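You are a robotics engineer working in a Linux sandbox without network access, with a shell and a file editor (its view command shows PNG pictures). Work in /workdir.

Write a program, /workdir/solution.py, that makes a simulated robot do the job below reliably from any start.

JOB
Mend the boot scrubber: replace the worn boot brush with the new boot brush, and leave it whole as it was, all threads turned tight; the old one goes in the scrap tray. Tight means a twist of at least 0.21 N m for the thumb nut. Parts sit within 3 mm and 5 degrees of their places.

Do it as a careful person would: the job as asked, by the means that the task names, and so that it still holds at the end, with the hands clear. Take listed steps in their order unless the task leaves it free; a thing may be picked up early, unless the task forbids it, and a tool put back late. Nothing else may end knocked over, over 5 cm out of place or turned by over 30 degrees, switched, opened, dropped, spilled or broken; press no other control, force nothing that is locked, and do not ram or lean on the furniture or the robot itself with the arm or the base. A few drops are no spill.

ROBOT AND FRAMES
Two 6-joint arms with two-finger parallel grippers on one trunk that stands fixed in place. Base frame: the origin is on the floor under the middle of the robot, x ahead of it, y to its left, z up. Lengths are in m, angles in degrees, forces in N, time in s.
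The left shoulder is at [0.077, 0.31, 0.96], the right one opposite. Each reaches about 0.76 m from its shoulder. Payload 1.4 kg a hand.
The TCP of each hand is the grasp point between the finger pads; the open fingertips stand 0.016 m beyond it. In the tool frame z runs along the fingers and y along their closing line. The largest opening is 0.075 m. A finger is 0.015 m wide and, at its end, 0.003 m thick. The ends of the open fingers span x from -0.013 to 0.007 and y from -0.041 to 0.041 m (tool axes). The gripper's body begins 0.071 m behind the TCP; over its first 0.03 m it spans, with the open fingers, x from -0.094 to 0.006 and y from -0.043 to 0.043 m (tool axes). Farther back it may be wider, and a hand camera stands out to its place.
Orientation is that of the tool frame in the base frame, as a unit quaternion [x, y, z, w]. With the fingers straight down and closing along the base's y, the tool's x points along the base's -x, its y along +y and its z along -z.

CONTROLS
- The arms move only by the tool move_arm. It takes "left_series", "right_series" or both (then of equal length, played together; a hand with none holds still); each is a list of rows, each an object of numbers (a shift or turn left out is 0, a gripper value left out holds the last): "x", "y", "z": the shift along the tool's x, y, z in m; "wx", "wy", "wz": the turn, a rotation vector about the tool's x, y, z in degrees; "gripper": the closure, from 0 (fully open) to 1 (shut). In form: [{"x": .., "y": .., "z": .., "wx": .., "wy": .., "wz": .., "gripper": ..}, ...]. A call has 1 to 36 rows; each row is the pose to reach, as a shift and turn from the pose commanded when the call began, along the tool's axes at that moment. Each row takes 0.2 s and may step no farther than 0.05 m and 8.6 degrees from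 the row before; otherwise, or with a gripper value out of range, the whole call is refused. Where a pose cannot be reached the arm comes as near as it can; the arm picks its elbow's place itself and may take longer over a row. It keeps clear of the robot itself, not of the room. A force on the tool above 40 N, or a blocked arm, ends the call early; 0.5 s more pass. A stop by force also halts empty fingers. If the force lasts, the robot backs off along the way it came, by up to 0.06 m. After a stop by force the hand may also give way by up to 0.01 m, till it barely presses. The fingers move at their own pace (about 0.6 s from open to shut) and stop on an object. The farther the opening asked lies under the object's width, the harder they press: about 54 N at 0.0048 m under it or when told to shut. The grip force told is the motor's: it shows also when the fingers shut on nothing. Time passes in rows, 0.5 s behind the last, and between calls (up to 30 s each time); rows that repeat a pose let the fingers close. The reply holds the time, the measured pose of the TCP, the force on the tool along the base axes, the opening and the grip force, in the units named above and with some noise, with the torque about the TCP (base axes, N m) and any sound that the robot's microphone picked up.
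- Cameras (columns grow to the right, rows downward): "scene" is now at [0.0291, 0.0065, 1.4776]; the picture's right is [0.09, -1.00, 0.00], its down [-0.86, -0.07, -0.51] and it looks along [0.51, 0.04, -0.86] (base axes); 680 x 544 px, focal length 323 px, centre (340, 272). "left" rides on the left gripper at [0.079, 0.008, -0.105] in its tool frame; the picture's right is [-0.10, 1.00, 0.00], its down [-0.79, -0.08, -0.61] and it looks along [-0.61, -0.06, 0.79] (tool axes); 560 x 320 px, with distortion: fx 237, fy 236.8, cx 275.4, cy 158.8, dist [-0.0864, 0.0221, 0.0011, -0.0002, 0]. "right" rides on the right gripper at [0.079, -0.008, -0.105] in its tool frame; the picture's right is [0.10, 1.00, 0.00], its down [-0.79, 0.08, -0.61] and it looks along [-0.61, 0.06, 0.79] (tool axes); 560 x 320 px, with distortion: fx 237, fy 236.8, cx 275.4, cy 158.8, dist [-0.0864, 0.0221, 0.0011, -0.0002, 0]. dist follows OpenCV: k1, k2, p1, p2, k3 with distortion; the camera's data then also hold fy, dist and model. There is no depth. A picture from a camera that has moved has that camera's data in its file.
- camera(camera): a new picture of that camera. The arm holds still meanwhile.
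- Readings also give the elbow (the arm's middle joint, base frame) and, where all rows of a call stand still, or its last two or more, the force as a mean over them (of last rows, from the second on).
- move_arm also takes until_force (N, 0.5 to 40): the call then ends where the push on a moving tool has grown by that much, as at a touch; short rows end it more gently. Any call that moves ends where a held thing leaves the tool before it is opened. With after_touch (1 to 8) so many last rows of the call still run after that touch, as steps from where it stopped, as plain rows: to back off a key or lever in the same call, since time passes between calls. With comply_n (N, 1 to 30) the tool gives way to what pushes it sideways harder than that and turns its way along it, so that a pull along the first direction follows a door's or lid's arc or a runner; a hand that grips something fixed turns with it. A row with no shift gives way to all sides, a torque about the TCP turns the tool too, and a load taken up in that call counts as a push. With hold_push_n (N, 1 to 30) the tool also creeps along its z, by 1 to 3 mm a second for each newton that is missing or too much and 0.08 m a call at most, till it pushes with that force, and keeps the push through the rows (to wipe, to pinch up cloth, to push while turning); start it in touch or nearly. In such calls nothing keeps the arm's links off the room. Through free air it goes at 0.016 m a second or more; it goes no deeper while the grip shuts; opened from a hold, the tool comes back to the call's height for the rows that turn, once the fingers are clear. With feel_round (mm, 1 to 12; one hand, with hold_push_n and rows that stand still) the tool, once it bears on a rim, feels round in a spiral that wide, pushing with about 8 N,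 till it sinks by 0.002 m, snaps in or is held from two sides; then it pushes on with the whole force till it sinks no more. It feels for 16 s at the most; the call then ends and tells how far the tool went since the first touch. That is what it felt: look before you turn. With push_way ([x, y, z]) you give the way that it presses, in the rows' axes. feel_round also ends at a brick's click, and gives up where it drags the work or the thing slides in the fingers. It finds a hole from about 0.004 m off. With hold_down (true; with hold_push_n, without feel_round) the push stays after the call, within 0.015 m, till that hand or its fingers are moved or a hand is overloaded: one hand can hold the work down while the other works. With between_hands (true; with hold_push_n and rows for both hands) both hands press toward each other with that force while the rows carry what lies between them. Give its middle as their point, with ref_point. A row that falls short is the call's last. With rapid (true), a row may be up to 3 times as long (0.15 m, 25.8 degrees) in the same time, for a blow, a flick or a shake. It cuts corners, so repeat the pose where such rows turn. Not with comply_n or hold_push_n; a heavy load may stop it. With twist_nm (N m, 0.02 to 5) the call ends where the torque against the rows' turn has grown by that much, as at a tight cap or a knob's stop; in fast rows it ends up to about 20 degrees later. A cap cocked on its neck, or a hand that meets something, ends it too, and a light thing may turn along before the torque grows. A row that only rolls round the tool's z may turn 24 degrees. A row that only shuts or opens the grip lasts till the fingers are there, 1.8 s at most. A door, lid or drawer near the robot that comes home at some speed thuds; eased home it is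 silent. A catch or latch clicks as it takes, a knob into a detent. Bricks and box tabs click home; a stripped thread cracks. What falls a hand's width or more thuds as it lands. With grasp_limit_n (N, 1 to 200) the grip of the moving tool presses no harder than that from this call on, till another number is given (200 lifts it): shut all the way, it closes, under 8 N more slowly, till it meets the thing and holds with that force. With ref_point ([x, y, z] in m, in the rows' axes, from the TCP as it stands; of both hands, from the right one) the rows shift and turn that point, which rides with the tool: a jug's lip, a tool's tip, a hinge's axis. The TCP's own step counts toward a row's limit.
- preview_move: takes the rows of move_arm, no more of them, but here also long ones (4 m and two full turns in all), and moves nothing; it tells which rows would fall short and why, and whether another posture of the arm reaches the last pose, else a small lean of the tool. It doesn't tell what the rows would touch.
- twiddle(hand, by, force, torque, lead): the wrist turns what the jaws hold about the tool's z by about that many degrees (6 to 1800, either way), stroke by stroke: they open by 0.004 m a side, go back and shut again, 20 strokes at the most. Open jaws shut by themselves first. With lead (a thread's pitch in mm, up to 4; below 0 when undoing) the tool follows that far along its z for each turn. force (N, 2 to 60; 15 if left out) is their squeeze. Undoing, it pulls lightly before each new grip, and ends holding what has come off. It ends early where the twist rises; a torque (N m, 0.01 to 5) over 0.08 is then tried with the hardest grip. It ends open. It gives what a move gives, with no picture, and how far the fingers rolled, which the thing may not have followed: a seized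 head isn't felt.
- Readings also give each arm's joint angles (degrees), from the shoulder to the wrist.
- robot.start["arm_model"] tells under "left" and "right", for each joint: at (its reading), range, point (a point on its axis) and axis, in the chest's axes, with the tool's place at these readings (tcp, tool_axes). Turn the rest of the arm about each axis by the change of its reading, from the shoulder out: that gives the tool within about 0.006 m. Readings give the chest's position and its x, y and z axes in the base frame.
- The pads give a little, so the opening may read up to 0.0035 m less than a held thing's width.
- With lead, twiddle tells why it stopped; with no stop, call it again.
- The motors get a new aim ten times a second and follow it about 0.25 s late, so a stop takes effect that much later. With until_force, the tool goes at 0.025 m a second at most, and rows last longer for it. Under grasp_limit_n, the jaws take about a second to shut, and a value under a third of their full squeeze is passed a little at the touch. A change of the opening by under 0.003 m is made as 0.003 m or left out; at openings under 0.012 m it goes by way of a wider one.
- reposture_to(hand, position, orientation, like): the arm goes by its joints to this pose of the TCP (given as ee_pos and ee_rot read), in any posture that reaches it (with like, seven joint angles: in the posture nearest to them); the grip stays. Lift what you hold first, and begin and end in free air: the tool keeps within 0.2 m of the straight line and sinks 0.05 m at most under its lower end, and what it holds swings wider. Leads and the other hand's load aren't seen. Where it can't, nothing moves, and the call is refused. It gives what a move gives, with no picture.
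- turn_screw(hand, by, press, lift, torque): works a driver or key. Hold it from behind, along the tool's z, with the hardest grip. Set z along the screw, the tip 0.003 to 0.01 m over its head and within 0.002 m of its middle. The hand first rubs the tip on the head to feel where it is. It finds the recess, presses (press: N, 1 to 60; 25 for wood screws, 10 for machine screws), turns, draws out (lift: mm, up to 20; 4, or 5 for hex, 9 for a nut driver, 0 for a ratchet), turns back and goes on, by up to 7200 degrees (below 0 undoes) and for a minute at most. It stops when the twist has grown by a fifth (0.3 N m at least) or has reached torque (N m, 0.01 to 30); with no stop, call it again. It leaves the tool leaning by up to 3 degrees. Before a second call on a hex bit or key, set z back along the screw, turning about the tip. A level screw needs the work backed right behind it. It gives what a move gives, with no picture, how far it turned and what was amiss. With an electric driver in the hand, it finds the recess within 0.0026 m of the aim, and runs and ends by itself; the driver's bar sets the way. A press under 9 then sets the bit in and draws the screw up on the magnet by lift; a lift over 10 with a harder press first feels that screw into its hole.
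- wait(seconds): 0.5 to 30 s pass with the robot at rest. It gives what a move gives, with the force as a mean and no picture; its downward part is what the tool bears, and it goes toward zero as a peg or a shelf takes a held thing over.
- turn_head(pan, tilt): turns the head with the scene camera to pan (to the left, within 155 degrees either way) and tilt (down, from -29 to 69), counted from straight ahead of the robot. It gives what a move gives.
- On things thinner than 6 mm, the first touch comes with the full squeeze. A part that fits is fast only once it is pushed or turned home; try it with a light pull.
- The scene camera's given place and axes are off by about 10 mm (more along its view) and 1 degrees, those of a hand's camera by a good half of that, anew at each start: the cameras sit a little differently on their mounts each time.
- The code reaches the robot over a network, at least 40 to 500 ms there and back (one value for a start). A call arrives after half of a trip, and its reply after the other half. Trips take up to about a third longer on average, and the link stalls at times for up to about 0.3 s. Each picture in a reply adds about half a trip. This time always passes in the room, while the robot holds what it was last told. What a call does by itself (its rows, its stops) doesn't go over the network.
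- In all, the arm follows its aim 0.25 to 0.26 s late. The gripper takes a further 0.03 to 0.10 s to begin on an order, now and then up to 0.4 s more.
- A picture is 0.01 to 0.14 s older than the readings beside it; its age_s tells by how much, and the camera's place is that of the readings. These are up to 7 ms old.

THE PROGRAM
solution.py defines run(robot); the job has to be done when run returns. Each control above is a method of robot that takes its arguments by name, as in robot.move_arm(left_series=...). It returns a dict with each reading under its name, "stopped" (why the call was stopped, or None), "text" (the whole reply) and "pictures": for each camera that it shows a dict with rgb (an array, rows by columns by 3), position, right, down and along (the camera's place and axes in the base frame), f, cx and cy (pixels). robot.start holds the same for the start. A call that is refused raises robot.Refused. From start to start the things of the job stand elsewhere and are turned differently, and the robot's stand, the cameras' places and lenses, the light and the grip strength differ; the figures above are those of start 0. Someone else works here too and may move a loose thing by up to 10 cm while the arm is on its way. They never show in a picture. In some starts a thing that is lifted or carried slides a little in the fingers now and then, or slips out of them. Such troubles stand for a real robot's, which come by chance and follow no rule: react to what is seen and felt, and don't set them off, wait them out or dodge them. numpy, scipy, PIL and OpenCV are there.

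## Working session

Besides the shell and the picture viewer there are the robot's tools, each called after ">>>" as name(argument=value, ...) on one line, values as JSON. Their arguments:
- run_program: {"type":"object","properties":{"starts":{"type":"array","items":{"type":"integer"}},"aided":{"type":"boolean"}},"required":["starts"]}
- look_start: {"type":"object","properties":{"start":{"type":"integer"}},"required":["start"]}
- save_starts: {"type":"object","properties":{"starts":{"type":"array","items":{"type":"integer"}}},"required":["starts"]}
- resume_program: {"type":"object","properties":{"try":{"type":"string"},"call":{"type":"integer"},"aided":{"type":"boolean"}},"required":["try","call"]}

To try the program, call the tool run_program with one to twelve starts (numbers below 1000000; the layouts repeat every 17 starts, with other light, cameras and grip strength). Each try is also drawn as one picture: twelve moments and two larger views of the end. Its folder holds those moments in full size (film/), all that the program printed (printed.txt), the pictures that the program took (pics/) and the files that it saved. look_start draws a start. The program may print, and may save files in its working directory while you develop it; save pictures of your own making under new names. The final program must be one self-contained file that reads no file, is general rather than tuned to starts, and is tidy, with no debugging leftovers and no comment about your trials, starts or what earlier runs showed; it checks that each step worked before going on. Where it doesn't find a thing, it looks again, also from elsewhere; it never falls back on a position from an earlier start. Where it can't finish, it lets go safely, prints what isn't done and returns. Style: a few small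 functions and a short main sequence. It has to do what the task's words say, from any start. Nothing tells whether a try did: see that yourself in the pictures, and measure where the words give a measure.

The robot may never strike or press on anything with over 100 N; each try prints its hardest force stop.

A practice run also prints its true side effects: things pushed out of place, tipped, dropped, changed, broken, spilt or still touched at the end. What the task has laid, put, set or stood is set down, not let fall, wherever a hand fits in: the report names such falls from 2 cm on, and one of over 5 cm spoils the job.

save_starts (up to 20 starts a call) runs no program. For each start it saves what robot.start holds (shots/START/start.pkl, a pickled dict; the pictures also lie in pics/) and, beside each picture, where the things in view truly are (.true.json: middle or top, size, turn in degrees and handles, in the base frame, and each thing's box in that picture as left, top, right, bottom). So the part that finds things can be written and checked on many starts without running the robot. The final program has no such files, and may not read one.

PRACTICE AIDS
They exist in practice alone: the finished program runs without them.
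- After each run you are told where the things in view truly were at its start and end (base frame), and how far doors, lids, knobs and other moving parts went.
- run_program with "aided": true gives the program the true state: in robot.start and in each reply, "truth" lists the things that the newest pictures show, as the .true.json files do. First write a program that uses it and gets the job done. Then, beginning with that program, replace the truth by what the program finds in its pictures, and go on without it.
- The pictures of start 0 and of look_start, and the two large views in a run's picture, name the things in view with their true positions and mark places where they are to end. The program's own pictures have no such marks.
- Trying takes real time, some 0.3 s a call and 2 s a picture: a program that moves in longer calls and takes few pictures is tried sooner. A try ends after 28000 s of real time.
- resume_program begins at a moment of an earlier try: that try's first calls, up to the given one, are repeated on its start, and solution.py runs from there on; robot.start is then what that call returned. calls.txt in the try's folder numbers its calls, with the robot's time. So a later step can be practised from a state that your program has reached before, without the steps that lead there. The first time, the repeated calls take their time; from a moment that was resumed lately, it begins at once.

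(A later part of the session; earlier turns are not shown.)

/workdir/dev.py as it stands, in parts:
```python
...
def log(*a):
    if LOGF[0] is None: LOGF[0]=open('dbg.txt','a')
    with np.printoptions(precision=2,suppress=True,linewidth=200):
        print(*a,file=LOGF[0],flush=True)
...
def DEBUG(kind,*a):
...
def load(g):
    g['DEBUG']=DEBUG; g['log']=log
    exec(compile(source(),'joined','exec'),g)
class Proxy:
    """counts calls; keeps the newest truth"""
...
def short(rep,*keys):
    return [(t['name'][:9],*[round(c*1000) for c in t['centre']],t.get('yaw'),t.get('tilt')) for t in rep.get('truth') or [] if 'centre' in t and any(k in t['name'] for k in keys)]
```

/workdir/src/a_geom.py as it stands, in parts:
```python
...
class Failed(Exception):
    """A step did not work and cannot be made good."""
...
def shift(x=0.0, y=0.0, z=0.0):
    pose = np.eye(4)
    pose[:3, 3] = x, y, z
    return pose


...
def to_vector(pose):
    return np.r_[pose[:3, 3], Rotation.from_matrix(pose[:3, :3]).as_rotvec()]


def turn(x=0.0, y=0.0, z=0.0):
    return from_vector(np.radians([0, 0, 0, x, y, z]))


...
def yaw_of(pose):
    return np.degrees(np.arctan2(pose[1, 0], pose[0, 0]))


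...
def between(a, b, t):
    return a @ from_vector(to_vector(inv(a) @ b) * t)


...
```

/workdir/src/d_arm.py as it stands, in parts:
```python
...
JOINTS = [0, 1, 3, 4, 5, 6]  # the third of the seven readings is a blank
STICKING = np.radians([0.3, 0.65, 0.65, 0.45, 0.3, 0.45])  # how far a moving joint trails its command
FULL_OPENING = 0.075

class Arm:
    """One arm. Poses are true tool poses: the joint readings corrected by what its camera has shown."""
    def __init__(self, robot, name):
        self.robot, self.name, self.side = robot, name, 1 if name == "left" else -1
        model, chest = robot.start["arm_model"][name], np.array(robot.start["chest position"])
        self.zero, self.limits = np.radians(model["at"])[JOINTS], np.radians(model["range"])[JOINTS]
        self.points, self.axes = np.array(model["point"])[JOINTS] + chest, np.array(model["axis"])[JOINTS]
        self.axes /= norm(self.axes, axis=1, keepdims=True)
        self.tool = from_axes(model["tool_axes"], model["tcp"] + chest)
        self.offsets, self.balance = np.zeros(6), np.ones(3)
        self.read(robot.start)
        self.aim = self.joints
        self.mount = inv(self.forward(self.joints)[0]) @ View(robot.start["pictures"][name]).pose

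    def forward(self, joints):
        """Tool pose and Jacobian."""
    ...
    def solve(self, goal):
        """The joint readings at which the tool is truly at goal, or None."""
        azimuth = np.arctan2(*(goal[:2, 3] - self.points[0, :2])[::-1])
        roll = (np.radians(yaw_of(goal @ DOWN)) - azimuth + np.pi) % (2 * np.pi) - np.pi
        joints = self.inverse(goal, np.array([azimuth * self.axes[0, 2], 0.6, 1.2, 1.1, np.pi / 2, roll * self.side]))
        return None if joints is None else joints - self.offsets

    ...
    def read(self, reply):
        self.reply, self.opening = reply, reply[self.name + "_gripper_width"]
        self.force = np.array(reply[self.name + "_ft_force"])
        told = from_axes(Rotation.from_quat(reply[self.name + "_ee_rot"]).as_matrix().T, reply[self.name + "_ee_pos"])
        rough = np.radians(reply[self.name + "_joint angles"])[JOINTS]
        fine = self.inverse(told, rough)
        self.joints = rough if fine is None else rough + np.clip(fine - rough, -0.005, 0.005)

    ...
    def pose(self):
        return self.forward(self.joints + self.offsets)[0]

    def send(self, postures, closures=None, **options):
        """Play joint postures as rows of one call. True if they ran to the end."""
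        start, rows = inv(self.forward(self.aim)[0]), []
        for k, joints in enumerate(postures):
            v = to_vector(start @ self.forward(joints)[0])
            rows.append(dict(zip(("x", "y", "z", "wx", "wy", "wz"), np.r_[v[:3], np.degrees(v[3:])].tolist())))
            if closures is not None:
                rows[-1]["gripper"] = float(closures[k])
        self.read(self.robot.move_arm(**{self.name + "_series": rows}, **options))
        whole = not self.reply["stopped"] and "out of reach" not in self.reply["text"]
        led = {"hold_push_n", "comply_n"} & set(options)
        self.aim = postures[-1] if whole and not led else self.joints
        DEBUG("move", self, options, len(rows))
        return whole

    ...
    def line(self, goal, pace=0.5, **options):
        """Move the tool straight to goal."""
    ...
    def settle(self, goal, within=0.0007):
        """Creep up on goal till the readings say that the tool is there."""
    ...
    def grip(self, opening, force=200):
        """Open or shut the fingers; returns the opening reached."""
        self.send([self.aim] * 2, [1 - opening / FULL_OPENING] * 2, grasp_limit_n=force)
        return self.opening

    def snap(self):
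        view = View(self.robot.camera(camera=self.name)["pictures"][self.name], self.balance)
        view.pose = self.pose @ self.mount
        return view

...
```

View /workdir/tmp/m.png

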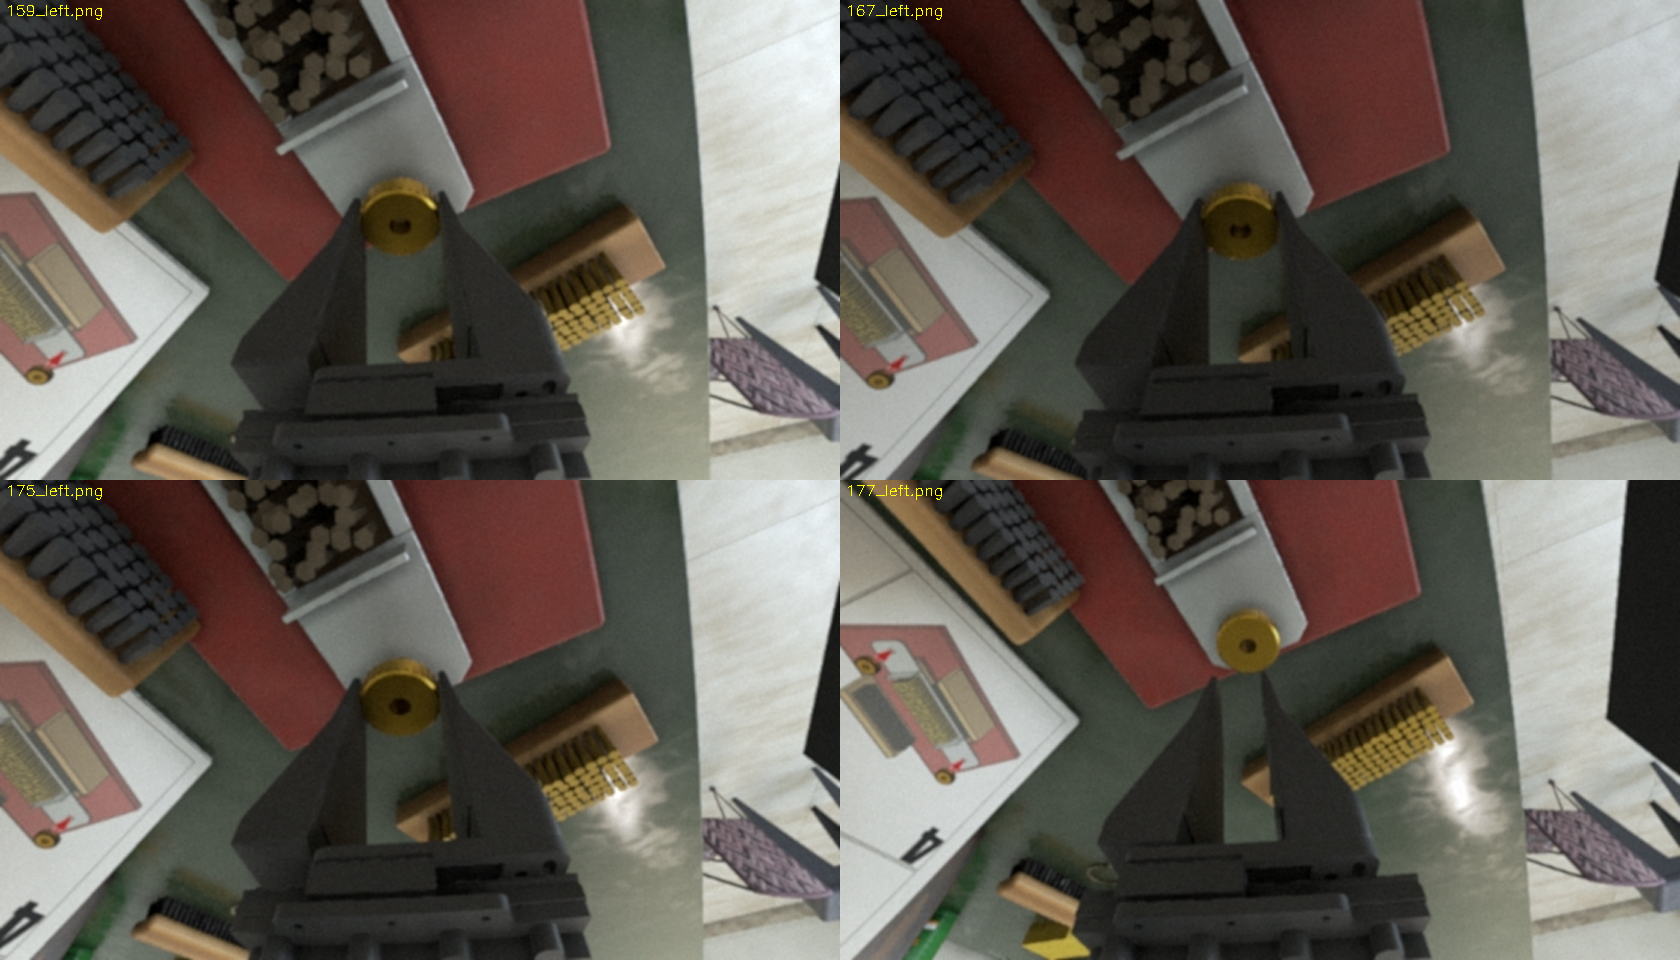

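```bash
cd /workdir; cat > solution.py <<'E'
import sys; sys.path.insert(0,'/workdir')
import dev,pickle; dev.load(globals())
def follow(arm,poses,closures=None,**opt):
    path=[arm.solve(p) for p in poses]
    steps=np.diff([arm.joints]+path,axis=0)
    lead=np.zeros(6); out=[]
    for q,s in zip(path,steps):
        lead=np.clip(lead+s*2,-STICKING,STICKING); out.append(q+lead)
    return arm.send(out,closures,**opt)
def run(robot):
    class R: start=pickle.load(open('/workdir/shots/10/start.pkl','rb'))
    robot=dev.Proxy(robot,147)
    arm=Arm(R,'left'); arm.robot=robot
    arm.mount,arm.offsets,B=pickle.load(open('/workdir/runs/005_start10/state.pkl','rb'))['left']
    def T(tag):
        r=robot.camera(camera='left'); log(tag,robot.n,dev.short(r,'nut','frame'))
    r=robot.wait(seconds=0.5); arm.read(r); arm.aim=arm.joints
    P=np.array([.3652,.2225,.8475]); az=np.degrees(np.arctan2(*(P[:2]-arm.points[0,:2])[::-1]))
    G=lambda a,dz=0: shift(*P)@shift(z=dz)@turn(z=az+a)@DOWN
    arm.grip(.047); arm.line(G(80,.015)); arm.settle(G(80,.015),.001); arm.line(G(80)); arm.grip(0); T('gripped')
    for dz in (.004,.008,.012,.016,.02,.04):
        arm.line(G(80,dz)); T('lift %g'%dz)
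    arm.line(G(80,.016)); arm.settle(G(80,.016),.001); T('over')
    arm.line(G(80,-.006),until_force=4); T('down')
    arm.line(G(80,-.002)); T('down2')
    a=80
    for k in range(16):
        ok=follow(arm,[G(x,-.002) for x in np.linspace(a,-90,int((a+90)/7.5)+2)[1:]],twist_nm=0.2); T('stroke %d'%k)
        if not ok: break
        P[2]-=.0006; 
        poses=[G(-90)]*2+[G(x) for x in np.linspace(-90,90,10)[1:]]+[G(90)]*3
        follow(arm,poses,[1-.047/.075]*11+[1]*3,rapid=True); a=90
    a=yaw_of(arm.pose@DOWN)-az; P[2]=arm.pose[2,3]
    for k in range(25):
        a-=2; follow(arm,[G(a)]); log('yaw',yaw_of(arm.pose@DOWN)-az,a); T('tight')
E
```

```text
(no output)
```

>>> resume_program(try="007_start10", call=147, aided=true)

```text
start 10: the program ran to its end; ended at 281 s after 95 calls; force stops 0; side effects: bs base is still touched; picture: runs/008_start10/film.png
truly, at the start (base frame, m): scrubber base middle [0.368, 0.094, 0.819], turned -93.0 degrees; new boot brush middle [0.36, 0.354, 0.802], turned 12.0 degrees; scraper frame middle [0.368, 0.094, 0.828], turned -93.0 degrees; thumb nut middle [0.375, 0.218, 0.828], turned -93.0 degrees; thumb nut middle [0.361, -0.031, 0.828], turned -93.0 degrees; worn boot brush middle [0.368, 0.094, 0.818], turned -93.0 degrees; scrap top [0.365, -0.188, 0.784], turned -93.0 degrees; scrap tray middle [0.365, -0.188, 0.795], turned -93.0 degrees; middle bench drawer middle [0.406, 0.32, 0.662], slid to 0.0 (shut 0.0, open 0.33); scrubber leaflet middle [0.634, 0.021, 0.913], turned -92.0 degrees; right bench drawer middle [0.406, -0.187, 0.662], slid to 0.0 (shut 0.0, open 0.33); olive duster middle [0.606, 0.434, 0.793], its own corners [[0.668, 0.496, 0.781], [0.55, 0.475, 0.782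], [0.549, 0.404, 0.782], [0.67, 0.398, 0.782]], 36% lying open
truly, at the end (base frame, m): scrubber base middle [0.368, 0.094, 0.819], turned -93.0 degrees; new boot brush middle [0.36, 0.354, 0.802], turned 12.0 degrees; scraper frame middle [0.368, 0.094, 0.828], turned -93.0 degrees; thumb nut middle [0.421, 0.231, 0.807], turned -120.0 degrees; thumb nut middle [0.361, -0.031, 0.828], turned -93.0 degrees; worn boot brush middle [0.368, 0.094, 0.818], turned -93.0 degrees; scrap top [0.365, -0.188, 0.784], turned -93.0 degrees; middle bench drawer middle [0.406, 0.32, 0.662], slid to 0.0 (shut 0.0, open 0.33); scrap tray middle [0.365, -0.188, 0.795], turned -93.0 degrees; scrubber leaflet middle [0.634, 0.021, 0.913], turned -92.0 degrees; olive duster middle [0.606, 0.434, 0.793], its own corners [[0.668, 0.496, 0.781], [0.55, 0.475, 0.782], [0.549, 0.404, 0.782], [0.67, 0.398, 0.782]], 36% lying open; sole brush middle [0.55, -0.38, 0.797], turned -70.0 degrees; right bench drawer middle [0.406, -0.187, 0.662], slid to 0.0 (shut 0.0, open 0.33); tie of the olive duster middle [0.705, 0.43, 0.782]; left small cupboard door middle [0.774, 0.159, 1.002], turned to 0.0 degrees (shut 0.0, open 112.0); school shoe middle [0.621, 0.575, 0.815], turned 4.0 degrees
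truly, parts that move: middle bench drawer slides from 0 (shut) to 330 (open) mm: 0 at the start, 0 to 0 on the way, 0 at the end; right bench drawer slides from 0 (shut) to 330 (open) mm: 0 at the start, 0 to 0 on the way, 0 at the end; left small cupboard door turns from 0 (shut) to 112 (open) degrees: 0 at the start, 0 to 0 on the way, 0 at the end
```

```bash
cd /workdir; cut -c1-220 runs/008_start10/dbg.txt | sed "s/('thumb nut', 361, -31, 828, -93.0, 0)//; s/('scraper f', 368, 94, 828, -93.0, 0)//"
```

```text
  t217.8 l n 2 [367.06 220.8  897.25] F [ 0.   0.6 -2.5] Tz 0.0 w 47.0 g 0.0 {'grasp_limit_n': 200}
  t219.1 l n 3 [366.68 222.76 869.09] F [0.2 0.1 2.3] Tz 0.01 w 47.0 g 0.0 
  t220.0 l n 1 [364.95 224.09 863.32] F [ 2.  -1.3  1.5] Tz -0.04 w 47.0 g 0.0 
  t220.8 l n 1 [366.17 222.76 863.4 ] F [-2.8  0.4 -0.2] Tz -0.02 w 47.0 g 0.1 
  t221.6 l n 1 [366.68 222.55 865.1 ] F [-0.8  1.   0.4] Tz 0.03 w 47.0 g 0.0 
  t222.4 l n 1 [366.27 223.03 863.18] F [-1.7 -0.1  0.5] Tz 0.02 w 47.0 g 0.0 
  t223.2 l n 1 [365.18 222.35 866.43] F [ 3.  -0.4  0.5] Tz 0.02 w 47.0 g 0.1 
  t224.0 l n 1 [365.38 222.26 865.54] F [-2.8  0.3 -0.6] Tz 0.0 w 47.0 g 0.0 
  t224.9 l n 1 [368.49 221.98 867.25] F [-3.7  0.1 -0.4] Tz 0.02 w 47.0 g 0.0 
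  t225.7 l n 1 [367.69 221.87 864.87] F [1.8 0.  1.4] Tz 0.03 w 47.0 g 0.1 
  t226.5 l n 1 [367.05 223.34 855.4 ] F [-0.2 -0.4  1.1] Tz -0.02 w 47.0 g 0.1 
  t227.7 l n 2 [367.04 223.63 853.6 ] F [ 2.5 -0.7  2.4] Tz -0.06 w 0.0 g 43.9 {'grasp_limit_n': 200}
gripped 161 [, ('thumb nut', 421, 231, 807, -120.0, 180), ]
  t228.7 l n 1 [364.68 222.26 856.21] F [-2.4  1.3 -2.9] Tz 0.03 w 0.0 g 44.7 
lift 0.004 163 [, ('thumb nut', 421, 231, 807, -120.0, 180), ]
  t229.6 l n 1 [367.67 222.83 858.55] F [-1.9  0.8 -0.6] Tz -0.01 w 0.0 g 44.5 
lift 0.008 165 [, ('thumb nut', 421, 231, 807, -120.0, 180), ]
  t230.6 l n 1 [366.78 222.08 865.64] F [ 4.  -0.3 -1.2] Tz 0.05 w 0.0 g 44.2 
lift 0.012 167 [, ('thumb nut', 421, 231, 807, -120.0, 180), ]
  t231.6 l n 1 [367.18 222.56 869.52] F [-0.8 -0.3 -0.9] Tz -0.07 w 0.0 g 44.4 
lift 0.016 169 [, ('thumb nut', 421, 231, 807, -120.0, 180), ]
  t232.6 l n 1 [364.68 223.13 869.81] F [ 2.5 -0.1  0.4] Tz 0.02 w 0.0 g 44.4 
lift 0.02 171 [, ('thumb nut', 421, 231, 807, -120.0, 180), ]
  t233.8 l n 2 [368.74 222.07 895.5 ] F [-0.1 -0.8 -2. ] Tz 0.01 w 0.0 g 44.9 
lift 0.04 173 [, ('thumb nut', 421, 231, 807, -120.0, 180), ]
  t235.1 l n 3 [367.87 223.13 871.01] F [ 3.2 -0.7  1.2] Tz 0.04 w 0.0 g 44.4 
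  t235.9 l n 1 [363.87 222.65 863.34] F [0.6 0.4 1.1] Tz 0.02 w 0.0 g 44.4 
  t236.7 l n 1 [363.58 222.93 864.72] F [-3.9  0.1 -0.6] Tz 0.01 w 0.0 g 44.6 
  t237.6 l n 1 [364.18 222.45 863.34] F [-1.   0.8 -0.1] Tz -0.02 w 0.0 g 44.6 
  t238.4 l n 1 [367.08 222.45 867.98] F [ 2.1  0.3 -1.8] Tz -0.01 w 0.0 g 44.6 
  t239.2 l n 1 [367.98 222.36 867.04] F [-1.6  1.3  0. ] Tz -0.03 w 0.0 g 44.4 
  t240.1 l n 1 [363.97 222.93 866.51] F [-0.5 -0.4  0.5] Tz 0.0 w 0.0 g 44.1 
  t240.9 l n 1 [363.67 223.13 864.97] F [-1.  -0.2  0.6] Tz -0.02 w 0.0 g 44.7 
  t241.7 l n 1 [363.08 222.85 863.55] F [-2.8  0.4 -0.3] Tz 0.03 w 0.0 g 44.3 
over 183 [, ('thumb nut', 421, 231, 807, -120.0, 180), ]
  t243.6 l n 2 [368.35 223.12 853.45] F [-2.  -0.2  0.6] Tz 0.01 w 0.0 g 44.6 {'until_force': 4} stopped in row 2 (left hand): the force on the tool changed by as much as was asked; the commanded pose now lies on the row
down 185 [, ('thumb nut', 421, 231, 807, -120.0, 180), ]
  t244.6 l n 1 [368.37 221.79 852.83] F [ 1.3  1.6 10.4] Tz -0.08 w 0.0 g 44.2 
down2 187 [, ('thumb nut', 421, 231, 807, -120.0, 180), ]
  t250.8 l n 23 [363.59 216.43 853.85] F [ 2.2 -2.8  5.9] Tz 0.05 w 0.0 g 43.8 {'twist_nm': 0.2}
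stroke 0 189 [, ('thumb nut', 421, 231, 807, -120.0, 180), ]
  t254.8 l n 14 [364.35 221.73 844.05] F [ 1.5 -0.8  0.7] Tz -0.13 w 7.0 g 57.8 {'rapid': True}
  t255.9 l n 25 [364.38 220.87 844.12] F [2.9 0.3 2.1] Tz -0.13 w 7.0 g 58.3 {'twist_nm': 0.2} stopped in row 3 (left hand): the torque grew by the amount asked; the commanded pose is now the measured one
stroke 1 192 [, ('thumb nut', 421, 231, 807, -120.0, 180), ]
  t256.9 l n 1 [364.45 222.03 844.26] F [ 6.2 -1.   1. ] Tz 0.12 w 7.0 g 57.7 
yaw 80.92717723067963 79.2731956948256
tight 194 [, ('thumb nut', 421, 231, 807, -120.0, 180), ]
  t257.9 l n 1 [363.78 221.   843.48] F [-4.3 -0.2  1. ] Tz 0.24 w 7.0 g 58.0 
yaw 79.78410210501443 77.2731956948256
tight 196 [, ('thumb nut', 421, 231, 807, -120.0, 180), ]
  t258.9 l n 1 [363.81 221.55 843.56] F [-3.   0.1  0.4] Tz 0.17 w 7.0 g 58.0 
yaw 77.46401624720481 75.2731956948256
tight 198 [, ('thumb nut', 421, 231, 807, -120.0, 180), ]
  t259.9 l n 1 [363.75 221.2  843.65] F [-4.3  0.8  0.4] Tz 0.22 w 7.0 g 58.1 
yaw 75.71648843348243 73.2731956948256
tight 200 [, ('thumb nut', 421, 231, 807, -120.0, 180), ]
  t260.8 l n 1 [363.8  221.11 843.65] F [-6.2  0.8 -0.8] Tz 0.22 w 7.0 g 58.0 
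yaw 73.19631750967936 71.2731956948256
tight 202 [, ('thumb nut', 421, 231, 807, -120.0, 180), ]
  t261.8 l n 1 [363.63 221.34 843.81] F [-3.5  0.3  0. ] Tz 0.2 w 7.0 g 57.9 
yaw 71.60473625578368 69.2731956948256
tight 204 [, ('thumb nut', 421, 231, 807, -120.0, 180), ]
  t262.8 l n 1 [363.97 221.31 843.72] F [-3.5  0.   0.1] Tz 0.14 w 7.0 g 58.0 
yaw 69.34658656474996 67.2731956948256
tight 206 [, ('thumb nut', 421, 231, 807, -120.0, 180), ]
  t263.8 l n 1 [363.92 221.47 843.72] F [-3.9  0.7  0.2] Tz 0.16 w 7.0 g 57.7 
yaw 67.04174160008772 65.2731956948256
tight 208 [, ('thumb nut', 421, 231, 807, -120.0, 180), ]
  t264.8 l n 1 [364.06 221.56 843.78] F [-3.5  0.9 -0.6] Tz 0.11 w 7.0 g 57.8 
yaw 64.83569415014827 63.2731956948256
tight 210 [, ('thumb nut', 421, 231, 807, -120.0, 180), ]
  t265.7 l n 1 [364.21 221.72 843.75] F [-3.3  0.1 -0.7] Tz 0.09 w 7.0 g 58.2 
yaw 62.83539416392883 61.2731956948256
tight 212 [, ('thumb nut', 421, 231, 807, -120.0, 180), ]
  t266.7 l n 1 [364.26 221.79 843.79] F [-4.6  0.5  0.7] Tz 0.12 w 7.0 g 58.0 
yaw 60.785871591593065 59.2731956948256
tight 214 [, ('thumb nut', 421, 231, 807, -120.0, 180), ]
  t267.7 l n 1 [364.19 221.74 843.8 ] F [-3.4 -0.9 -0.8] Tz 0.17 w 7.0 g 58.1 
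yaw 59.29768190956802 57.2731956948256
tight 216 [, ('thumb nut', 421, 231, 807, -120.0, 180), ]
  t268.6 l n 1 [364.46 221.55 843.89] F [-2.  -0.2 -0.7] Tz 0.16 w 7.0 g 58.4 
yaw 57.03572228497655 55.2731956948256
tight 218 [, ('thumb nut', 421, 231, 807, -120.0, 180), ]
  t269.6 l n 1 [364.3  221.58 843.76] F [-3.6  0.7 -0.4] Tz 0.16 w 7.0 g 58.1 
yaw 55.33629802117011 53.2731956948256
tight 220 [, ('thumb nut', 421, 231, 807, -120.0, 180), ]
  t270.6 l n 1 [364.45 221.75 843.78] F [-3.6  0.3 -0.7] Tz 0.22 w 7.0 g 58.2 
yaw 53.48431921213272 51.2731956948256
tight 222 [, ('thumb nut', 421, 231, 807, -120.0, 180), ]
  t271.6 l n 1 [364.49 221.81 843.8 ] F [-3.1 -0.1  0. ] Tz 0.23 w 7.0 g 58.1 
yaw 51.780568291573715 49.2731956948256
tight 224 [, ('thumb nut', 421, 231, 807, -120.0, 180), ]
  t272.6 l n 1 [364.46 221.68 843.91] F [-3.3  0.1 -0.1] Tz 0.24 w 7.0 g 57.4 
yaw 49.71377179688164 47.2731956948256
tight 226 []
  t273.5 l n 1 [364.23 221.86 844.18] F [-2.5  0.   0. ] Tz 0.23 w 7.0 g 57.8 
yaw 47.42890954174471 45.2731956948256
tight 228 [, ('thumb nut', 421, 231, 807, -120.0, 180), ]
  t274.5 l n 1 [364.19 221.64 844.24] F [-3.6  0.7  0.4] Tz 0.21 w 7.0 g 58.1 
yaw 45.3963191404822 43.2731956948256
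tight 230 [, ('thumb nut', 421, 231, 807, -120.0, 180), ]
  t275.5 l n 1 [364.47 221.71 844.1 ] F [-5.4  1.9  0.8] Tz 0.17 w 7.0 g 58.1 
yaw 43.114267839563716 41.2731956948256
tight 232 [, ('thumb nut', 421, 231, 807, -120.0, 180), ]
  t276.4 l n 1 [364.62 221.65 844.3 ] F [-2.   1.1  0.3] Tz 0.17 w 7.0 g 58.1 
yaw 41.228203578534576 39.2731956948256
tight 234 [, ('thumb nut', 421, 231, 807, -120.0, 180), ]
  t277.4 l n 1 [364.38 221.83 844.35] F [-1.8  0.3  0.2] Tz 0.21 w 7.0 g 58.5 
yaw 39.22328785855808 37.2731956948256
tight 236 [, ('thumb nut', 421, 231, 807, -120.0, 180), ]
  t278.4 l n 1 [364.15 221.5  844.01] F [-3.2  0.4  0.3] Tz 0.19 w 7.0 g 58.1 
yaw 37.00031866880341 35.2731956948256
tight 238 [, ('thumb nut', 421, 231, 807, -120.0, 180), ]
  t279.4 l n 1 [364.4  221.76 844.02] F [-1.3  0.5  1.3] Tz 0.12 w 7.0 g 58.3 
yaw 35.2445635071327 33.2731956948256
tight 240 [, ('thumb nut', 421, 231, 807, -120.0, 180), ]
  t280.4 l n 1 [364.38 221.42 844.04] F [-1.5  0.3  0.2] Tz 0.11 w 7.0 g 58.4 
yaw 32.91064186397481 31.273195694825603
tight 242 [, ('thumb nut', 421, 231, 807, -120.0, 180), ]
```

```bash
cd /workdir; python3 - <<'E'
s=open('solution.py').read()
s=s.replace("dev.Proxy(robot,147)","dev.Proxy(robot,145)")
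s=s.replace("arm.grip(.047); arm.line(G(80,.015)); arm.settle(G(80,.015),.001); arm.line(G(80)); arm.grip(0); T('gripped')","arm.grip(0); T('gripped')")
s=s.replace("for dz in (.004,.008,.012,.016,.02,.04):\n        arm.line(G(80,dz)); T('lift %g'%dz)","for dz in (.012,.016,.02,.03,.05,.07):\n        arm.line(G(80,dz)); T('lift %g'%dz)\n        if arm.opening<.025: return")
s=s.replace("dev.short(r,'nut','frame')","[t[1:] for t in dev.short(r,'nut') if t[2]>100]")
s=s.replace("for k in range(25):\n        a-=2","for k in range(20):\n        a-=3")
open('solution.py','w').write(s)
E
```

```text
(no output)
```

>>> resume_program(try="007_start10", call=145, aided=true)

```text
start 10: the program crashed; ended at 243 s after 33 calls; force stops 0; side effects: bs nut0 is still touched; picture: runs/009_start10/film.png
truly, at the start (base frame, m): scrubber base middle [0.368, 0.094, 0.819], turned -93.0 degrees; new boot brush middle [0.36, 0.354, 0.802], turned 12.0 degrees; scraper frame middle [0.368, 0.094, 0.828], turned -93.0 degrees; thumb nut middle [0.375, 0.218, 0.828], turned -93.0 degrees; thumb nut middle [0.361, -0.031, 0.828], turned -93.0 degrees; worn boot brush middle [0.368, 0.094, 0.818], turned -93.0 degrees; scrap top [0.365, -0.188, 0.784], turned -93.0 degrees; scrap tray middle [0.365, -0.188, 0.795], turned -93.0 degrees; middle bench drawer middle [0.406, 0.32, 0.662], slid to 0.0 (shut 0.0, open 0.33); scrubber leaflet middle [0.634, 0.021, 0.913], turned -92.0 degrees; right bench drawer middle [0.406, -0.187, 0.662], slid to 0.0 (shut 0.0, open 0.33); olive duster middle [0.606, 0.434, 0.793], its own corners [[0.668, 0.496, 0.781], [0.55, 0.475, 0.782], [0.549, 0.404, 0.782], [0.67, 0.398, 0.782]], 36% lying open
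truly, at the end (base frame, m): scrubber base middle [0.368, 0.094, 0.819], turned -93.0 degrees; new boot brush middle [0.36, 0.354, 0.802], turned 12.0 degrees; scraper frame middle [0.368, 0.094, 0.828], turned -93.0 degrees; thumb nut middle [0.376, 0.218, 0.836], turned 157.0 degrees; thumb nut middle [0.361, -0.031, 0.828], turned -93.0 degrees; worn boot brush middle [0.368, 0.094, 0.818], turned -93.0 degrees; scrap top [0.365, -0.188, 0.784], turned -93.0 degrees; middle bench drawer middle [0.406, 0.32, 0.662], slid to 0.0 (shut 0.0, open 0.33); scrap tray middle [0.365, -0.188, 0.795], turned -93.0 degrees; scrubber leaflet middle [0.634, 0.021, 0.913], turned -92.0 degrees; olive duster middle [0.606, 0.434, 0.793], its own corners [[0.668, 0.496, 0.781], [0.55, 0.475, 0.782], [0.549, 0.404, 0.782], [0.67, 0.398, 0.782]], 36% lying open; sole brush middle [0.55, -0.38, 0.797], turned -70.0 degrees; right bench drawer middle [0.406, -0.187, 0.662], slid to 0.0 (shut 0.0, open 0.33); tie of the olive duster middle [0.705, 0.43, 0.782]; left small cupboard door middle [0.774, 0.159, 1.002], turned to 0.0 degrees (shut 0.0, open 112.0); school shoe middle [0.621, 0.575, 0.815], turned 4.0 degrees
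truly, parts that move: middle bench drawer slides from 0 (shut) to 330 (open) mm: 0 at the start, 0 to 0 on the way, 0 at the end; right bench drawer slides from 0 (shut) to 330 (open) mm: 0 at the start, 0 to 0 on the way, 0 at the end; left small cupboard door turns from 0 (shut) to 112 (open) degrees: 0 at the start, 0 to 0 on the way, 0 at the end
Traceback (most recent call last):
  File "solution.py", line 29, in run
    ok=follow(arm,[G(x,-.002) for x in np.linspace(a,-90,int((a+90)/7.5)+2)[1:]],twist_nm=0.2); T('stroke %d'%k)
  File "solution.py", line 9, in follow
    return arm.send(out,closures,**opt)
           ~~~~~~~~^^^^^^^^^^^^^^^^^^^^
  File "joined", line 336, in send
  File "/workdir/dev.py", line 44, in g
    rep=f(**a); s.n+=1; s.note(rep); return rep
Refused: row 1 steps farther than a row can; nothing moved
```

```bash
cd /workdir; cut -c1-200 runs/009_start10/dbg.txt | grep -v " n 1 .*g [0-9.]* $" 
```

```text
  t216.1 l n 2 [364.68 221.56 855.81] F [-0.2 -0.4 -3.4] Tz -0.03 w 31.7 g 55.3 {'grasp_limit_n': 200}
gripped 148 [(376, 219, 843, -45.0, 0)]
lift 0.012 150 [(382, 221, 853, -45.0, 2)]
lift 0.016 152 [(379, 222, 853, -44.0, 1)]
lift 0.02 154 [(381, 222, 860, -45.0, 1)]
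lift 0.03 156 [(381, 221, 872, -45.0, 2)]
  t221.1 l n 2 [370.13 224.04 903.89] F [-0.7 -0.1 -2.6] Tz 0.01 w 31.7 g 55.9 
lift 0.05 158 [(382, 221, 891, -45.0, 2)]
  t222.3 l n 2 [369.1  222.88 924.28] F [ 0.1  0.3 -3.4] Tz -0.02 w 31.7 g 55.6 
lift 0.07 160 [(381, 221, 912, -45.0, 2)]
  t224.1 l n 5 [371.66 224.07 869.5 ] F [1.3 0.4 0.9] Tz 0.01 w 31.7 g 55.8 
over 170 [(378, 220, 852, -45.0, 1)]
  t232.4 l n 3 [371.86 222.9  857.72] F [-1.1  0.8  0. ] Tz 0.01 w 31.7 g 55.7 {'until_force': 4} stopped in row 3 (left hand): the force on the tool changed by as much as was asked; the commanded pos
down 172 [(384, 220, 845, -45.0, 2)]
  t233.6 l n 2 [371.86 223.19 856.26] F [0.4 1.1 8.7] Tz 0.0 w 31.7 g 55.2 
down2 174 [(384, 220, 845, -45.0, 2)]
  t239.0 l n 23 [366.17 223.65 848.21] F [-1.2 -0.6  3.6] Tz 0.03 w 31.7 g 55.7 {'twist_nm': 0.2}
stroke 0 176 [(376, 218, 836, 146.0, 0)]
  t242.8 l n 14 [365.22 224.11 845.51] F [ 2.8  0.4 -0.1] Tz -0.05 w 30.7 g 57.9 {'rapid': True}
```

```bash
cd /workdir; cat > /tmp/a.py <<'E'
import pickle,numpy as np
np.set_printoptions(precision=2,suppress=True,linewidth=200)
for s in (10,3,7):
    L=[l for l in pickle.load(open(f'runs/006_start{s}/log.pkl','rb')) if l[0]=='step']
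    A=np.degrees([l[3] for l in L]); Q=np.degrees([l[4] for l in L]); A0=np.degrees(L[0][1]); Q0=np.degrees(L[0][2])
    out=[]
    for j in range(6):
        best=None
        for S in np.arange(.1,1.3,.05):
            for soft in (0,.15,.3,.45):
                d=np.clip(A0[j]-Q0[j],-S,S); p=A0[j]; r=[]
                for a,q in zip(A[:,j],Q[:,j]):
                    d=np.clip(d+(1-soft)*(a-p),-S,S); p=a; r.append(a-q-d)
                c=(np.std(r),S,soft,np.mean(r),np.corrcoef(r[1:],r[:-1])[0,1])
                best=c if best is None or c<best else best
        out.append(best)
    print(np.array(out).T)
E
python3 /tmp/a.py
```

```text
[[ 0.13  0.16  0.22  0.18  0.15  0.15]
 [ 0.25  0.7   0.5   0.45  0.35  0.35]
 [ 0.45  0.15  0.    0.15  0.3   0.15]
 [-0.02 -0.1  -0.11 -0.08  0.   -0.01]
 [ 0.5   0.73  0.66  0.53  0.26  0.3 ]]
[[ 0.1   0.14  0.19  0.18  0.15  0.12]
 [ 0.25  0.65  0.45  0.35  0.4   0.3 ]
 [ 0.    0.15  0.3   0.15  0.15  0.15]
 [-0.03  0.11 -0.25 -0.06  0.01 -0.02]
 [ 0.06  0.65  0.67  0.4   0.27  0.37]]
[[ 0.09  0.13  0.14  0.16  0.1   0.12]
 [ 0.3   0.75  0.45  0.3   0.5   0.4 ]
 [ 0.3   0.    0.15  0.    0.15  0.  ]
 [ 0.01  0.05 -0.27  0.05  0.02 -0.03]
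 [ 0.37  0.47  0.36  0.4  -0.11  0.4 ]]
```

```bash
cd /workdir; python3 - <<'E'
s=open('src/d_arm.py').read()
a=s.index("    def send(self"); b=s.index("    def snap(self")
new='''    def send(self, aims, closures, **options):
        """Play joint commands as the rows of one call."""
        start, rows = inv(self.forward(self.aim)[0]), []
        for aim, closure in zip(aims, closures):
            v = to_vector(start @ self.forward(aim)[0])
            rows.append(dict(zip(("x", "y", "z", "wx", "wy", "wz", "gripper"),
                                 np.r_[v[:3], np.degrees(v[3:]), closure].tolist())))
        self.read(self.robot.move_arm(**{self.name + "_series": rows}, **options))
        self.aim, self.closure = aims[-1], closures[-1]
        whole = not self.reply["stopped"] and "out of reach" not in self.reply["text"]
        if not whole or "hold_push_n" in options:
            self.aim, self.drag, self.sag, self.learning = self.joints, np.zeros(6), np.zeros(6), 1.0
        DEBUG("move", self, options, len(rows))
        return whole

    def play(self, path, closures=None, touching=False, **options):
        """Follow joint postures, aiming past each by what friction and load hold back. True if nothing stopped it."""
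        rows, at = [(self.aim, self.closure)], self.joints
        longest, widest = (0.05, 25) if options.get("rapid") else (0.048, 8.4)
        for joints, closure in zip(path, closures or [self.closure] * len(path)):
            last, moves = rows[-1][0], abs(joints - at) > 0.001
            self.drag, at = np.where(moves, np.sign(joints - at) * STICKING, self.drag), np.where(moves, joints, at)
            aim = np.where(moves, at + self.drag + self.sag, last)
            aim = np.clip(aim, self.limits[:, 0] + 0.006, self.limits[:, 1] - 0.006)
            distance, angle = gap(self.forward(last)[0], self.forward(aim)[0])
            count = int(max(distance / longest, angle / widest) * 1.03) + 1
            rows += [(last + (aim - last) * (k + 1) / count, closure) for k in range(count)]
        whole = all(self.send(*zip(*rows[k:k + 36]), **options) for k in range(1, len(rows), 36))
        if whole and not touching:
            self.sag = self.sag + self.learning * (self.aim - self.drag - self.sag - self.joints)
            self.learning = 0.6
        return whole

    def postures(self, poses):
        path = [self.solve(pose) for pose in poses]
        if any(joints is None for joints in path):
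            raise Failed("a place is out of reach")
        return path

    def travel(self, *goals):
        """Go by the joints through these poses."""
        path = [self.joints]
        for joints in self.postures(goals):
            poses = [self.forward(path[-1] + (joints - path[-1]) * t)[0] for t in np.linspace(0, 1, 5)]
            count = int(max(max(d / 0.035, a / 14) for d, a in map(gap, poses, poses[1:])) * 4) + 1
            path += list(np.linspace(path[-1], joints, count + 1)[1:])
        return self.play(path[1:], rapid=True)

    def line(self, *goals, speed=0.08, **options):
        """Move the tool in straight lines through these poses."""
        poses = [self.pose]
        for goal in goals:
            start, (distance, angle) = poses[-1], gap(poses[-1], goal)
            count = int(max(distance / speed / ROW_TIME, angle / 6)) + 1
            poses += [between(start, goal, (k + 1) / count) for k in range(count)]
        return self.play(self.postures(poses[1:]), **options)

    def settle(self, goal, within=0.001):
        """Creep up on goal till the readings say that the tool is there."""
        for _ in range(6):
            distance, angle = gap(self.pose, goal)
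            if distance < within and angle < 0.7:
                return
            self.line(goal)

    def grip(self, opening):
        """Open the fingers so far, or shut them hard; returns the opening reached."""
        self.send([self.aim], [1 - opening / FULL_OPENING])
        self.learning = 1.0
        return self.opening

'''
s=s[:a]+new+s[b:]
s=s.replace("STICKING = np.radians([0.3, 0.65, 0.65, 0.45, 0.3, 0.45])","STICKING = np.radians([0.27, 0.7, 0.5, 0.4, 0.38, 0.35])")
s=s.replace("FULL_OPENING = 0.075","FULL_OPENING, ROW_TIME = 0.075, 0.2")
s=s.replace("        self.aim = self.joints\n        self.mount","        self.aim, self.closure = self.joints, 0.0\n        self.drag, self.sag, self.learning = np.zeros(6), np.zeros(6), 1.0\n        self.mount")
open('src/d_arm.py','w').write(s)
E
cat > solution.py <<'E'
import sys; sys.path.insert(0,'/workdir')
import dev,pickle; dev.load(globals())
def run(robot):
    class R: start=pickle.load(open('/workdir/shots/10/start.pkl','rb'))
    robot=dev.Proxy(robot,145)
    arm=Arm(R,'left'); arm.robot=robot
    arm.mount,arm.offsets,B=pickle.load(open('/workdir/runs/005_start10/state.pkl','rb'))['left']
    def T(tag):
        r=robot.camera(camera='left'); log(tag,robot.n,round(yaw_of(arm.pose@DOWN)-az,1),[t[1:] for t in dev.short(r,'nut') if t[2]>100])
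    r=robot.wait(seconds=0.5); arm.read(r); arm.aim=arm.joints
    P=np.array([.3652,.2225,.8475]); az=np.degrees(np.arctan2(*(P[:2]-arm.points[0,:2])[::-1]))
    G=lambda a,dz=0: shift(*P)@shift(z=dz)@turn(z=az+a)@DOWN
    arm.grip(0); T('gripped')
    arm.line(G(80,.03)); T('up'); arm.line(G(80,.05)); T('up'); arm.line(G(80,.016)); T('dn'); arm.settle(G(80,.016)); T('over')
    arm.line(shift(.003,0,0)@G(80,.008),touching=True); T('on top')
    arm.send([arm.aim]*2,[1]*2,hold_push_n=6,feel_round=5,push_way=[0,0,1]); T('felt')
    P[:2]=arm.pose[:2,3]
    a=80
    for k in range(16):
        ok=arm.play(arm.postures([G(x,-.002) for x in np.linspace(a,-100,int((a+100)/(6.5 if k>8 else 16))+2)[1:]]),touching=True,twist_nm=0.2,rapid=k<=8); T('stroke %d'%k)
        if not ok: break
        P[2]-=.0007
        poses=[G(-100)]+[G(x) for x in np.linspace(-100,100,13)[1:]]
        arm.play(arm.postures(poses),[1-.047/.075]*13,rapid=True); arm.grip(0); a=100
    a=yaw_of(arm.pose@DOWN)-az; P[2]=arm.pose[2,3]
    for k in range(14):
        a-=2+k/2; arm.play(arm.postures([G(a)]),touching=True); T('tight %.1f'%a)
E
```

```text
(no output)
```

>>> resume_program(try="007_start10", call=145, aided=true)

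```text
start 10: the program ran to its end; ended at 268 s after 50 calls; force stops 0; side effects: bs base is still touched; picture: runs/010_start10/film.png
truly, at the start (base frame, m): scrubber base middle [0.368, 0.094, 0.819], turned -93.0 degrees; new boot brush middle [0.36, 0.354, 0.802], turned 12.0 degrees; scraper frame middle [0.368, 0.094, 0.828], turned -93.0 degrees; thumb nut middle [0.375, 0.218, 0.828], turned -93.0 degrees; thumb nut middle [0.361, -0.031, 0.828], turned -93.0 degrees; worn boot brush middle [0.368, 0.094, 0.818], turned -93.0 degrees; scrap top [0.365, -0.188, 0.784], turned -93.0 degrees; scrap tray middle [0.365, -0.188, 0.795], turned -93.0 degrees; middle bench drawer middle [0.406, 0.32, 0.662], slid to 0.0 (shut 0.0, open 0.33); scrubber leaflet middle [0.634, 0.021, 0.913], turned -92.0 degrees; right bench drawer middle [0.406, -0.187, 0.662], slid to 0.0 (shut 0.0, open 0.33); olive duster middle [0.606, 0.434, 0.793], its own corners [[0.668, 0.496, 0.781], [0.55, 0.475, 0.782], [0.549, 0.404, 0.782], [0.67, 0.398, 0.782]], 36% lying open
truly, at the end (base frame, m): scrubber base middle [0.368, 0.094, 0.819], turned -93.0 degrees; new boot brush middle [0.36, 0.354, 0.802], turned 12.0 degrees; scraper frame middle [0.368, 0.094, 0.828], turned -93.0 degrees; thumb nut middle [0.354, 0.28, 0.788], turned 158.0 degrees; thumb nut middle [0.361, -0.031, 0.828], turned -93.0 degrees; worn boot brush middle [0.369, 0.094, 0.818], turned -93.0 degrees; scrap top [0.365, -0.188, 0.784], turned -93.0 degrees; middle bench drawer middle [0.406, 0.32, 0.662], slid to 0.0 (shut 0.0, open 0.33); scrap tray middle [0.365, -0.188, 0.795], turned -93.0 degrees; scrubber leaflet middle [0.634, 0.021, 0.913], turned -92.0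 degrees; olive duster middle [0.606, 0.434, 0.793], its own corners [[0.668, 0.496, 0.781], [0.55, 0.475, 0.782], [0.549, 0.404, 0.782], [0.67, 0.398, 0.782]], 36% lying open; sole brush middle [0.55, -0.38, 0.797], turned -70.0 degrees; right bench drawer middle [0.406, -0.187, 0.662], slid to 0.0 (shut 0.0, open 0.33); tie of the olive duster middle [0.705, 0.43, 0.782]; left small cupboard door middle [0.774, 0.159, 1.002], turned to 0.0 degrees (shut 0.0, open 112.0); school shoe middle [0.621, 0.575, 0.815], turned 4.0 degrees
truly, parts that move: middle bench drawer slides from 0 (shut) to 330 (open) mm: 0 at the start, 0 to 0 on the way, 0 at the end; right bench drawer slides from 0 (shut) to 330 (open) mm: 0 at the start, 0 to 0 on the way, 0 at the end; left small cupboard door turns from 0 (shut) to 112 (open) degrees: 0 at the start, 0 to 0 on the way, 0 at the end
```

```bash
cd /workdir; cut -c1-330 runs/010_start10/dbg.txt | sed "s/{'twist_nm': 0.2, 'rapid': [A-Za-z]*}//; s/{'rapid': True}//" 
```

```text
  t215.9 l n 1 [364.38 221.56 855.82] F [-0.6  0.5 -3.1] Tz -0.04 w 32.0 g 16.2 
gripped 148 80.2 [(376, 219, 843, -45.0, 0)]
  t217.0 l n 2 [370.46 225.55 882.99] F [-2.3 -0.8 -4. ] Tz 0.02 w 32.0 g 16.4 
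up 150 80.1 [(382, 222, 871, -45.0, 2)]
  t218.0 l n 1 [366.07 220.88 897.17] F [-0.7  0.6 -2.4] Tz -0.02 w 32.0 g 16.3 
up 152 79.9 [(378, 219, 884, -45.0, 0)]
  t219.4 l n 3 [364.47 223.53 865.97] F [0.1 0.5 1.1] Tz 0.03 w 32.0 g 16.1 
dn 154 80.0 [(376, 220, 854, -45.0, 1)]
  t220.4 l n 1 [363.39 221.87 862.67] F [-1.1 -0.4  0.1] Tz 0.02 w 32.0 g 15.9 
  t221.2 l n 1 [365.38 222.54 864.2 ] F [-4.   0.6 -1.3] Tz -0.03 w 32.0 g 15.9 
over 157 80.4 [(377, 220, 852, -45.0, 0)]
  t222.2 l n 1 [369.79 222.35 857.08] F [-0.6 -0.2  3.1] Tz 0.03 w 32.0 g 16.5 
on top 159 79.9 [(381, 219, 845, -45.0, 0)]
  t239.5 l n 2 [370.84 222.38 855.21] F [-5.   1.2  8.7] Tz 0.0 w 32.3 g 16.5 {'hold_push_n': 6, 'feel_round': 5, 'push_way': [0, 0, 1]} the left tool went since the first touch: [0.001, 0.0007, -0.0008]
felt 161 79.1 [(382, 220, 845, -46.0, 4)]
  t243.9 l n 12 [391.87 215.64 838.84] F [ 4.  -4.3  3.8] Tz 0.12 w 30.1 g 16.6 
stroke 0 163 -100.1 [(402, 211, 836, 140.0, 74)]
  t247.4 l n 13 [362.92 227.03 838.06] F [-2.6 -0.8  3.8] Tz -0.14 w 46.7 g 0.1 
  t251.2 l n 1 [365.71 227.32 837.28] F [-0.6  0.2  5.2] Tz -0.01 w 7.7 g 23.7 
  t253.9 l n 13 [379.28 218.88 838.42] F [ 1.5 -0.8  1.3] Tz 0.04 w 0.0 g 13.4  stopped in row 9 (left hand): the held thing left the tool; the commanded pose is now the measured one
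stroke 1 167 -30.0 [(354, 280, 788, 158.0, 0)]
  t254.9 l n 1 [375.9  220.43 838.84] F [ 5.6 -1.   0.2] Tz 0.01 w 0.0 g 13.2 
tight -32.0 169 -31.8 [(354, 280, 788, 158.0, 0)]
  t255.8 l n 1 [375.77 220.24 838.93] F [ 4.4 -1.6 -0.6] Tz 0.02 w 0.0 g 12.8 
tight -34.5 171 -34.6 [(354, 280, 788, 158.0, 0)]
  t256.8 l n 1 [375.35 220.25 839.14] F [ 3.8 -1.3  0.6] Tz 0.05 w 0.0 g 13.2 
tight -37.5 173 -37.3 [(354, 280, 788, 158.0, 0)]
  t257.8 l n 1 [374.92 220.74 839.29] F [2.  0.2 0.5] Tz -0.01 w 0.0 g 13.1 
tight -41.0 175 -41.0 [(354, 280, 788, 158.0, 0)]
  t258.8 l n 1 [375.19 220.03 838.97] F [ 4.3 -1.4 -0.3] Tz 0.06 w 0.0 g 13.5 
tight -45.0 177 -45.3 [(354, 280, 788, 158.0, 0)]
  t259.8 l n 1 [374.37 220.91 838.71] F [1.1 0.6 0.2] Tz 0.03 w 0.0 g 13.1 
tight -49.5 179 -49.8 [(354, 280, 788, 158.0, 0)]
  t260.7 l n 1 [374.46 220.49 838.45] F [ 4.  -0.3  0. ] Tz 0.04 w 0.0 g 12.8 
tight -54.5 181 -54.5 [(354, 280, 788, 158.0, 0)]
  t261.7 l n 1 [373.94 221.13 838.58] F [ 4.5 -1.2  0.6] Tz 0.04 w 0.0 g 13.0 
tight -60.0 183 -60.3 [(354, 280, 788, 158.0, 0)]
  t262.7 l n 1 [373.37 220.66 838.6 ] F [ 4.4 -1.2 -0.9] Tz 0.05 w 0.0 g 13.5 
tight -66.0 185 -66.1 [(354, 280, 788, 158.0, 0)]
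  t263.6 l n 1 [373.63 220.89 838.57] F [ 4.3 -1.8 -0.5] Tz 0.04 w 0.0 g 12.6 
tight -72.5 187 -72.7 [(354, 280, 788, 158.0, 0)]
  t264.6 l n 1 [373.32 220.36 838.37] F [ 4.6 -1.  -0.6] Tz 0.02 w 0.0 g 13.0 
tight -79.5 189 -79.3 [(354, 280, 788, 158.0, 0)]
  t265.6 l n 1 [373.   221.01 838.66] F [ 5.4 -1.8 -1.7] Tz 0.04 w 0.0 g 12.9 
tight -87.0 191 -87.2 [(354, 280, 788, 158.0, 0)]
  t266.6 l n 1 [374.23 221.25 838.54] F [ 4.5 -2.3 -1.2] Tz 0.05 w 0.0 g 13.5 
tight -95.0 193 -95.2 [(354, 280, 788, 158.0, 0)]
  t267.6 l n 1 [373.99 221.51 838.29] F [ 5.3 -3.  -1. ] Tz 0.02 w 0.0 g 12.9 
tight -103.5 195 -103.6 [(354, 280, 788, 158.0, 0)]
```

```bash
cd /workdir; python3 - <<'E'
s=open('solution.py').read()
s=s.replace("arm.grip(0); T('gripped')","arm.send([arm.aim],[1],grasp_limit_n=200); T('gripped')")
s=s.replace("P=np.array([.3652,.2225,.8475])","P=np.array([.3637,.2212,.8475])")
s=s.replace("arm.line(shift(.003,0,0)@G(80,.008),touching=True); T('on top')","arm.line(shift(0,.002,0)@G(80,.008),touching=True); T('on top')")
s=s.replace("    P[:2]=arm.pose[:2,3]\n","    P[:2]=arm.pose[:2,3]\n    if arm.pose[2,3]>.852: return\n")
open('solution.py','w').write(s)
E
```

```text
(no output)
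```

>>> resume_program(try="007_start10", call=145, aided=true)

```text
start 10: the program ran to its end; ended at 373 s after 94 calls; force stops 0; side effects: bs nut0 is still touched; picture: runs/011_start10/film.png
truly, at the start (base frame, m): scrubber base middle [0.368, 0.094, 0.819], turned -93.0 degrees; new boot brush middle [0.36, 0.354, 0.802], turned 12.0 degrees; scraper frame middle [0.368, 0.094, 0.828], turned -93.0 degrees; thumb nut middle [0.375, 0.218, 0.828], turned -93.0 degrees; thumb nut middle [0.361, -0.031, 0.828], turned -93.0 degrees; worn boot brush middle [0.368, 0.094, 0.818], turned -93.0 degrees; scrap top [0.365, -0.188, 0.784], turned -93.0 degrees; scrap tray middle [0.365, -0.188, 0.795], turned -93.0 degrees; middle bench drawer middle [0.406, 0.32, 0.662], slid to 0.0 (shut 0.0, open 0.33); scrubber leaflet middle [0.634, 0.021, 0.913], turned -92.0 degrees; right bench drawer middle [0.406, -0.187, 0.662], slid to 0.0 (shut 0.0, open 0.33); olive duster middle [0.606, 0.434, 0.793], its own corners [[0.668, 0.496, 0.781], [0.55, 0.475, 0.782], [0.549, 0.404, 0.782], [0.67, 0.398, 0.782]], 36% lying open
truly, at the end (base frame, m): scrubber base middle [0.368, 0.094, 0.819], turned -93.0 degrees; new boot brush middle [0.36, 0.354, 0.802], turned 12.0 degrees; scraper frame middle [0.369, 0.094, 0.828], turned -94.0 degrees; thumb nut middle [0.376, 0.219, 0.828], turned -122.0 degrees; thumb nut middle [0.361, -0.031, 0.828], turned -93.0 degrees; worn boot brush middle [0.368, 0.094, 0.818], turned -93.0 degrees; scrap top [0.365, -0.188, 0.784], turned -93.0 degrees; middle bench drawer middle [0.406, 0.32, 0.662], slid to 0.0 (shut 0.0, open 0.33); scrap tray middle [0.365, -0.188, 0.795], turned -93.0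 degrees; scrubber leaflet middle [0.634, 0.021, 0.913], turned -92.0 degrees; olive duster middle [0.606, 0.434, 0.793], its own corners [[0.668, 0.496, 0.781], [0.55, 0.475, 0.782], [0.549, 0.404, 0.782], [0.67, 0.398, 0.782]], 36% lying open; sole brush middle [0.55, -0.38, 0.797], turned -70.0 degrees; right bench drawer middle [0.406, -0.187, 0.662], slid to 0.0 (shut 0.0, open 0.33); tie of the olive duster middle [0.705, 0.43, 0.782]; left small cupboard door middle [0.774, 0.159, 1.002], turned to 0.0 degrees (shut 0.0, open 112.0); school shoe middle [0.621, 0.575, 0.815], turned 4.0 degrees
truly, parts that move: middle bench drawer slides from 0 (shut) to 330 (open) mm: 0 at the start, 0 to 0 on the way, 0 at the end; right bench drawer slides from 0 (shut) to 330 (open) mm: 0 at the start, 0 to 0 on the way, 0 at the end; left small cupboard door turns from 0 (shut) to 112 (open) degrees: 0 at the start, 0 to 0 on the way, 0 at the end
```

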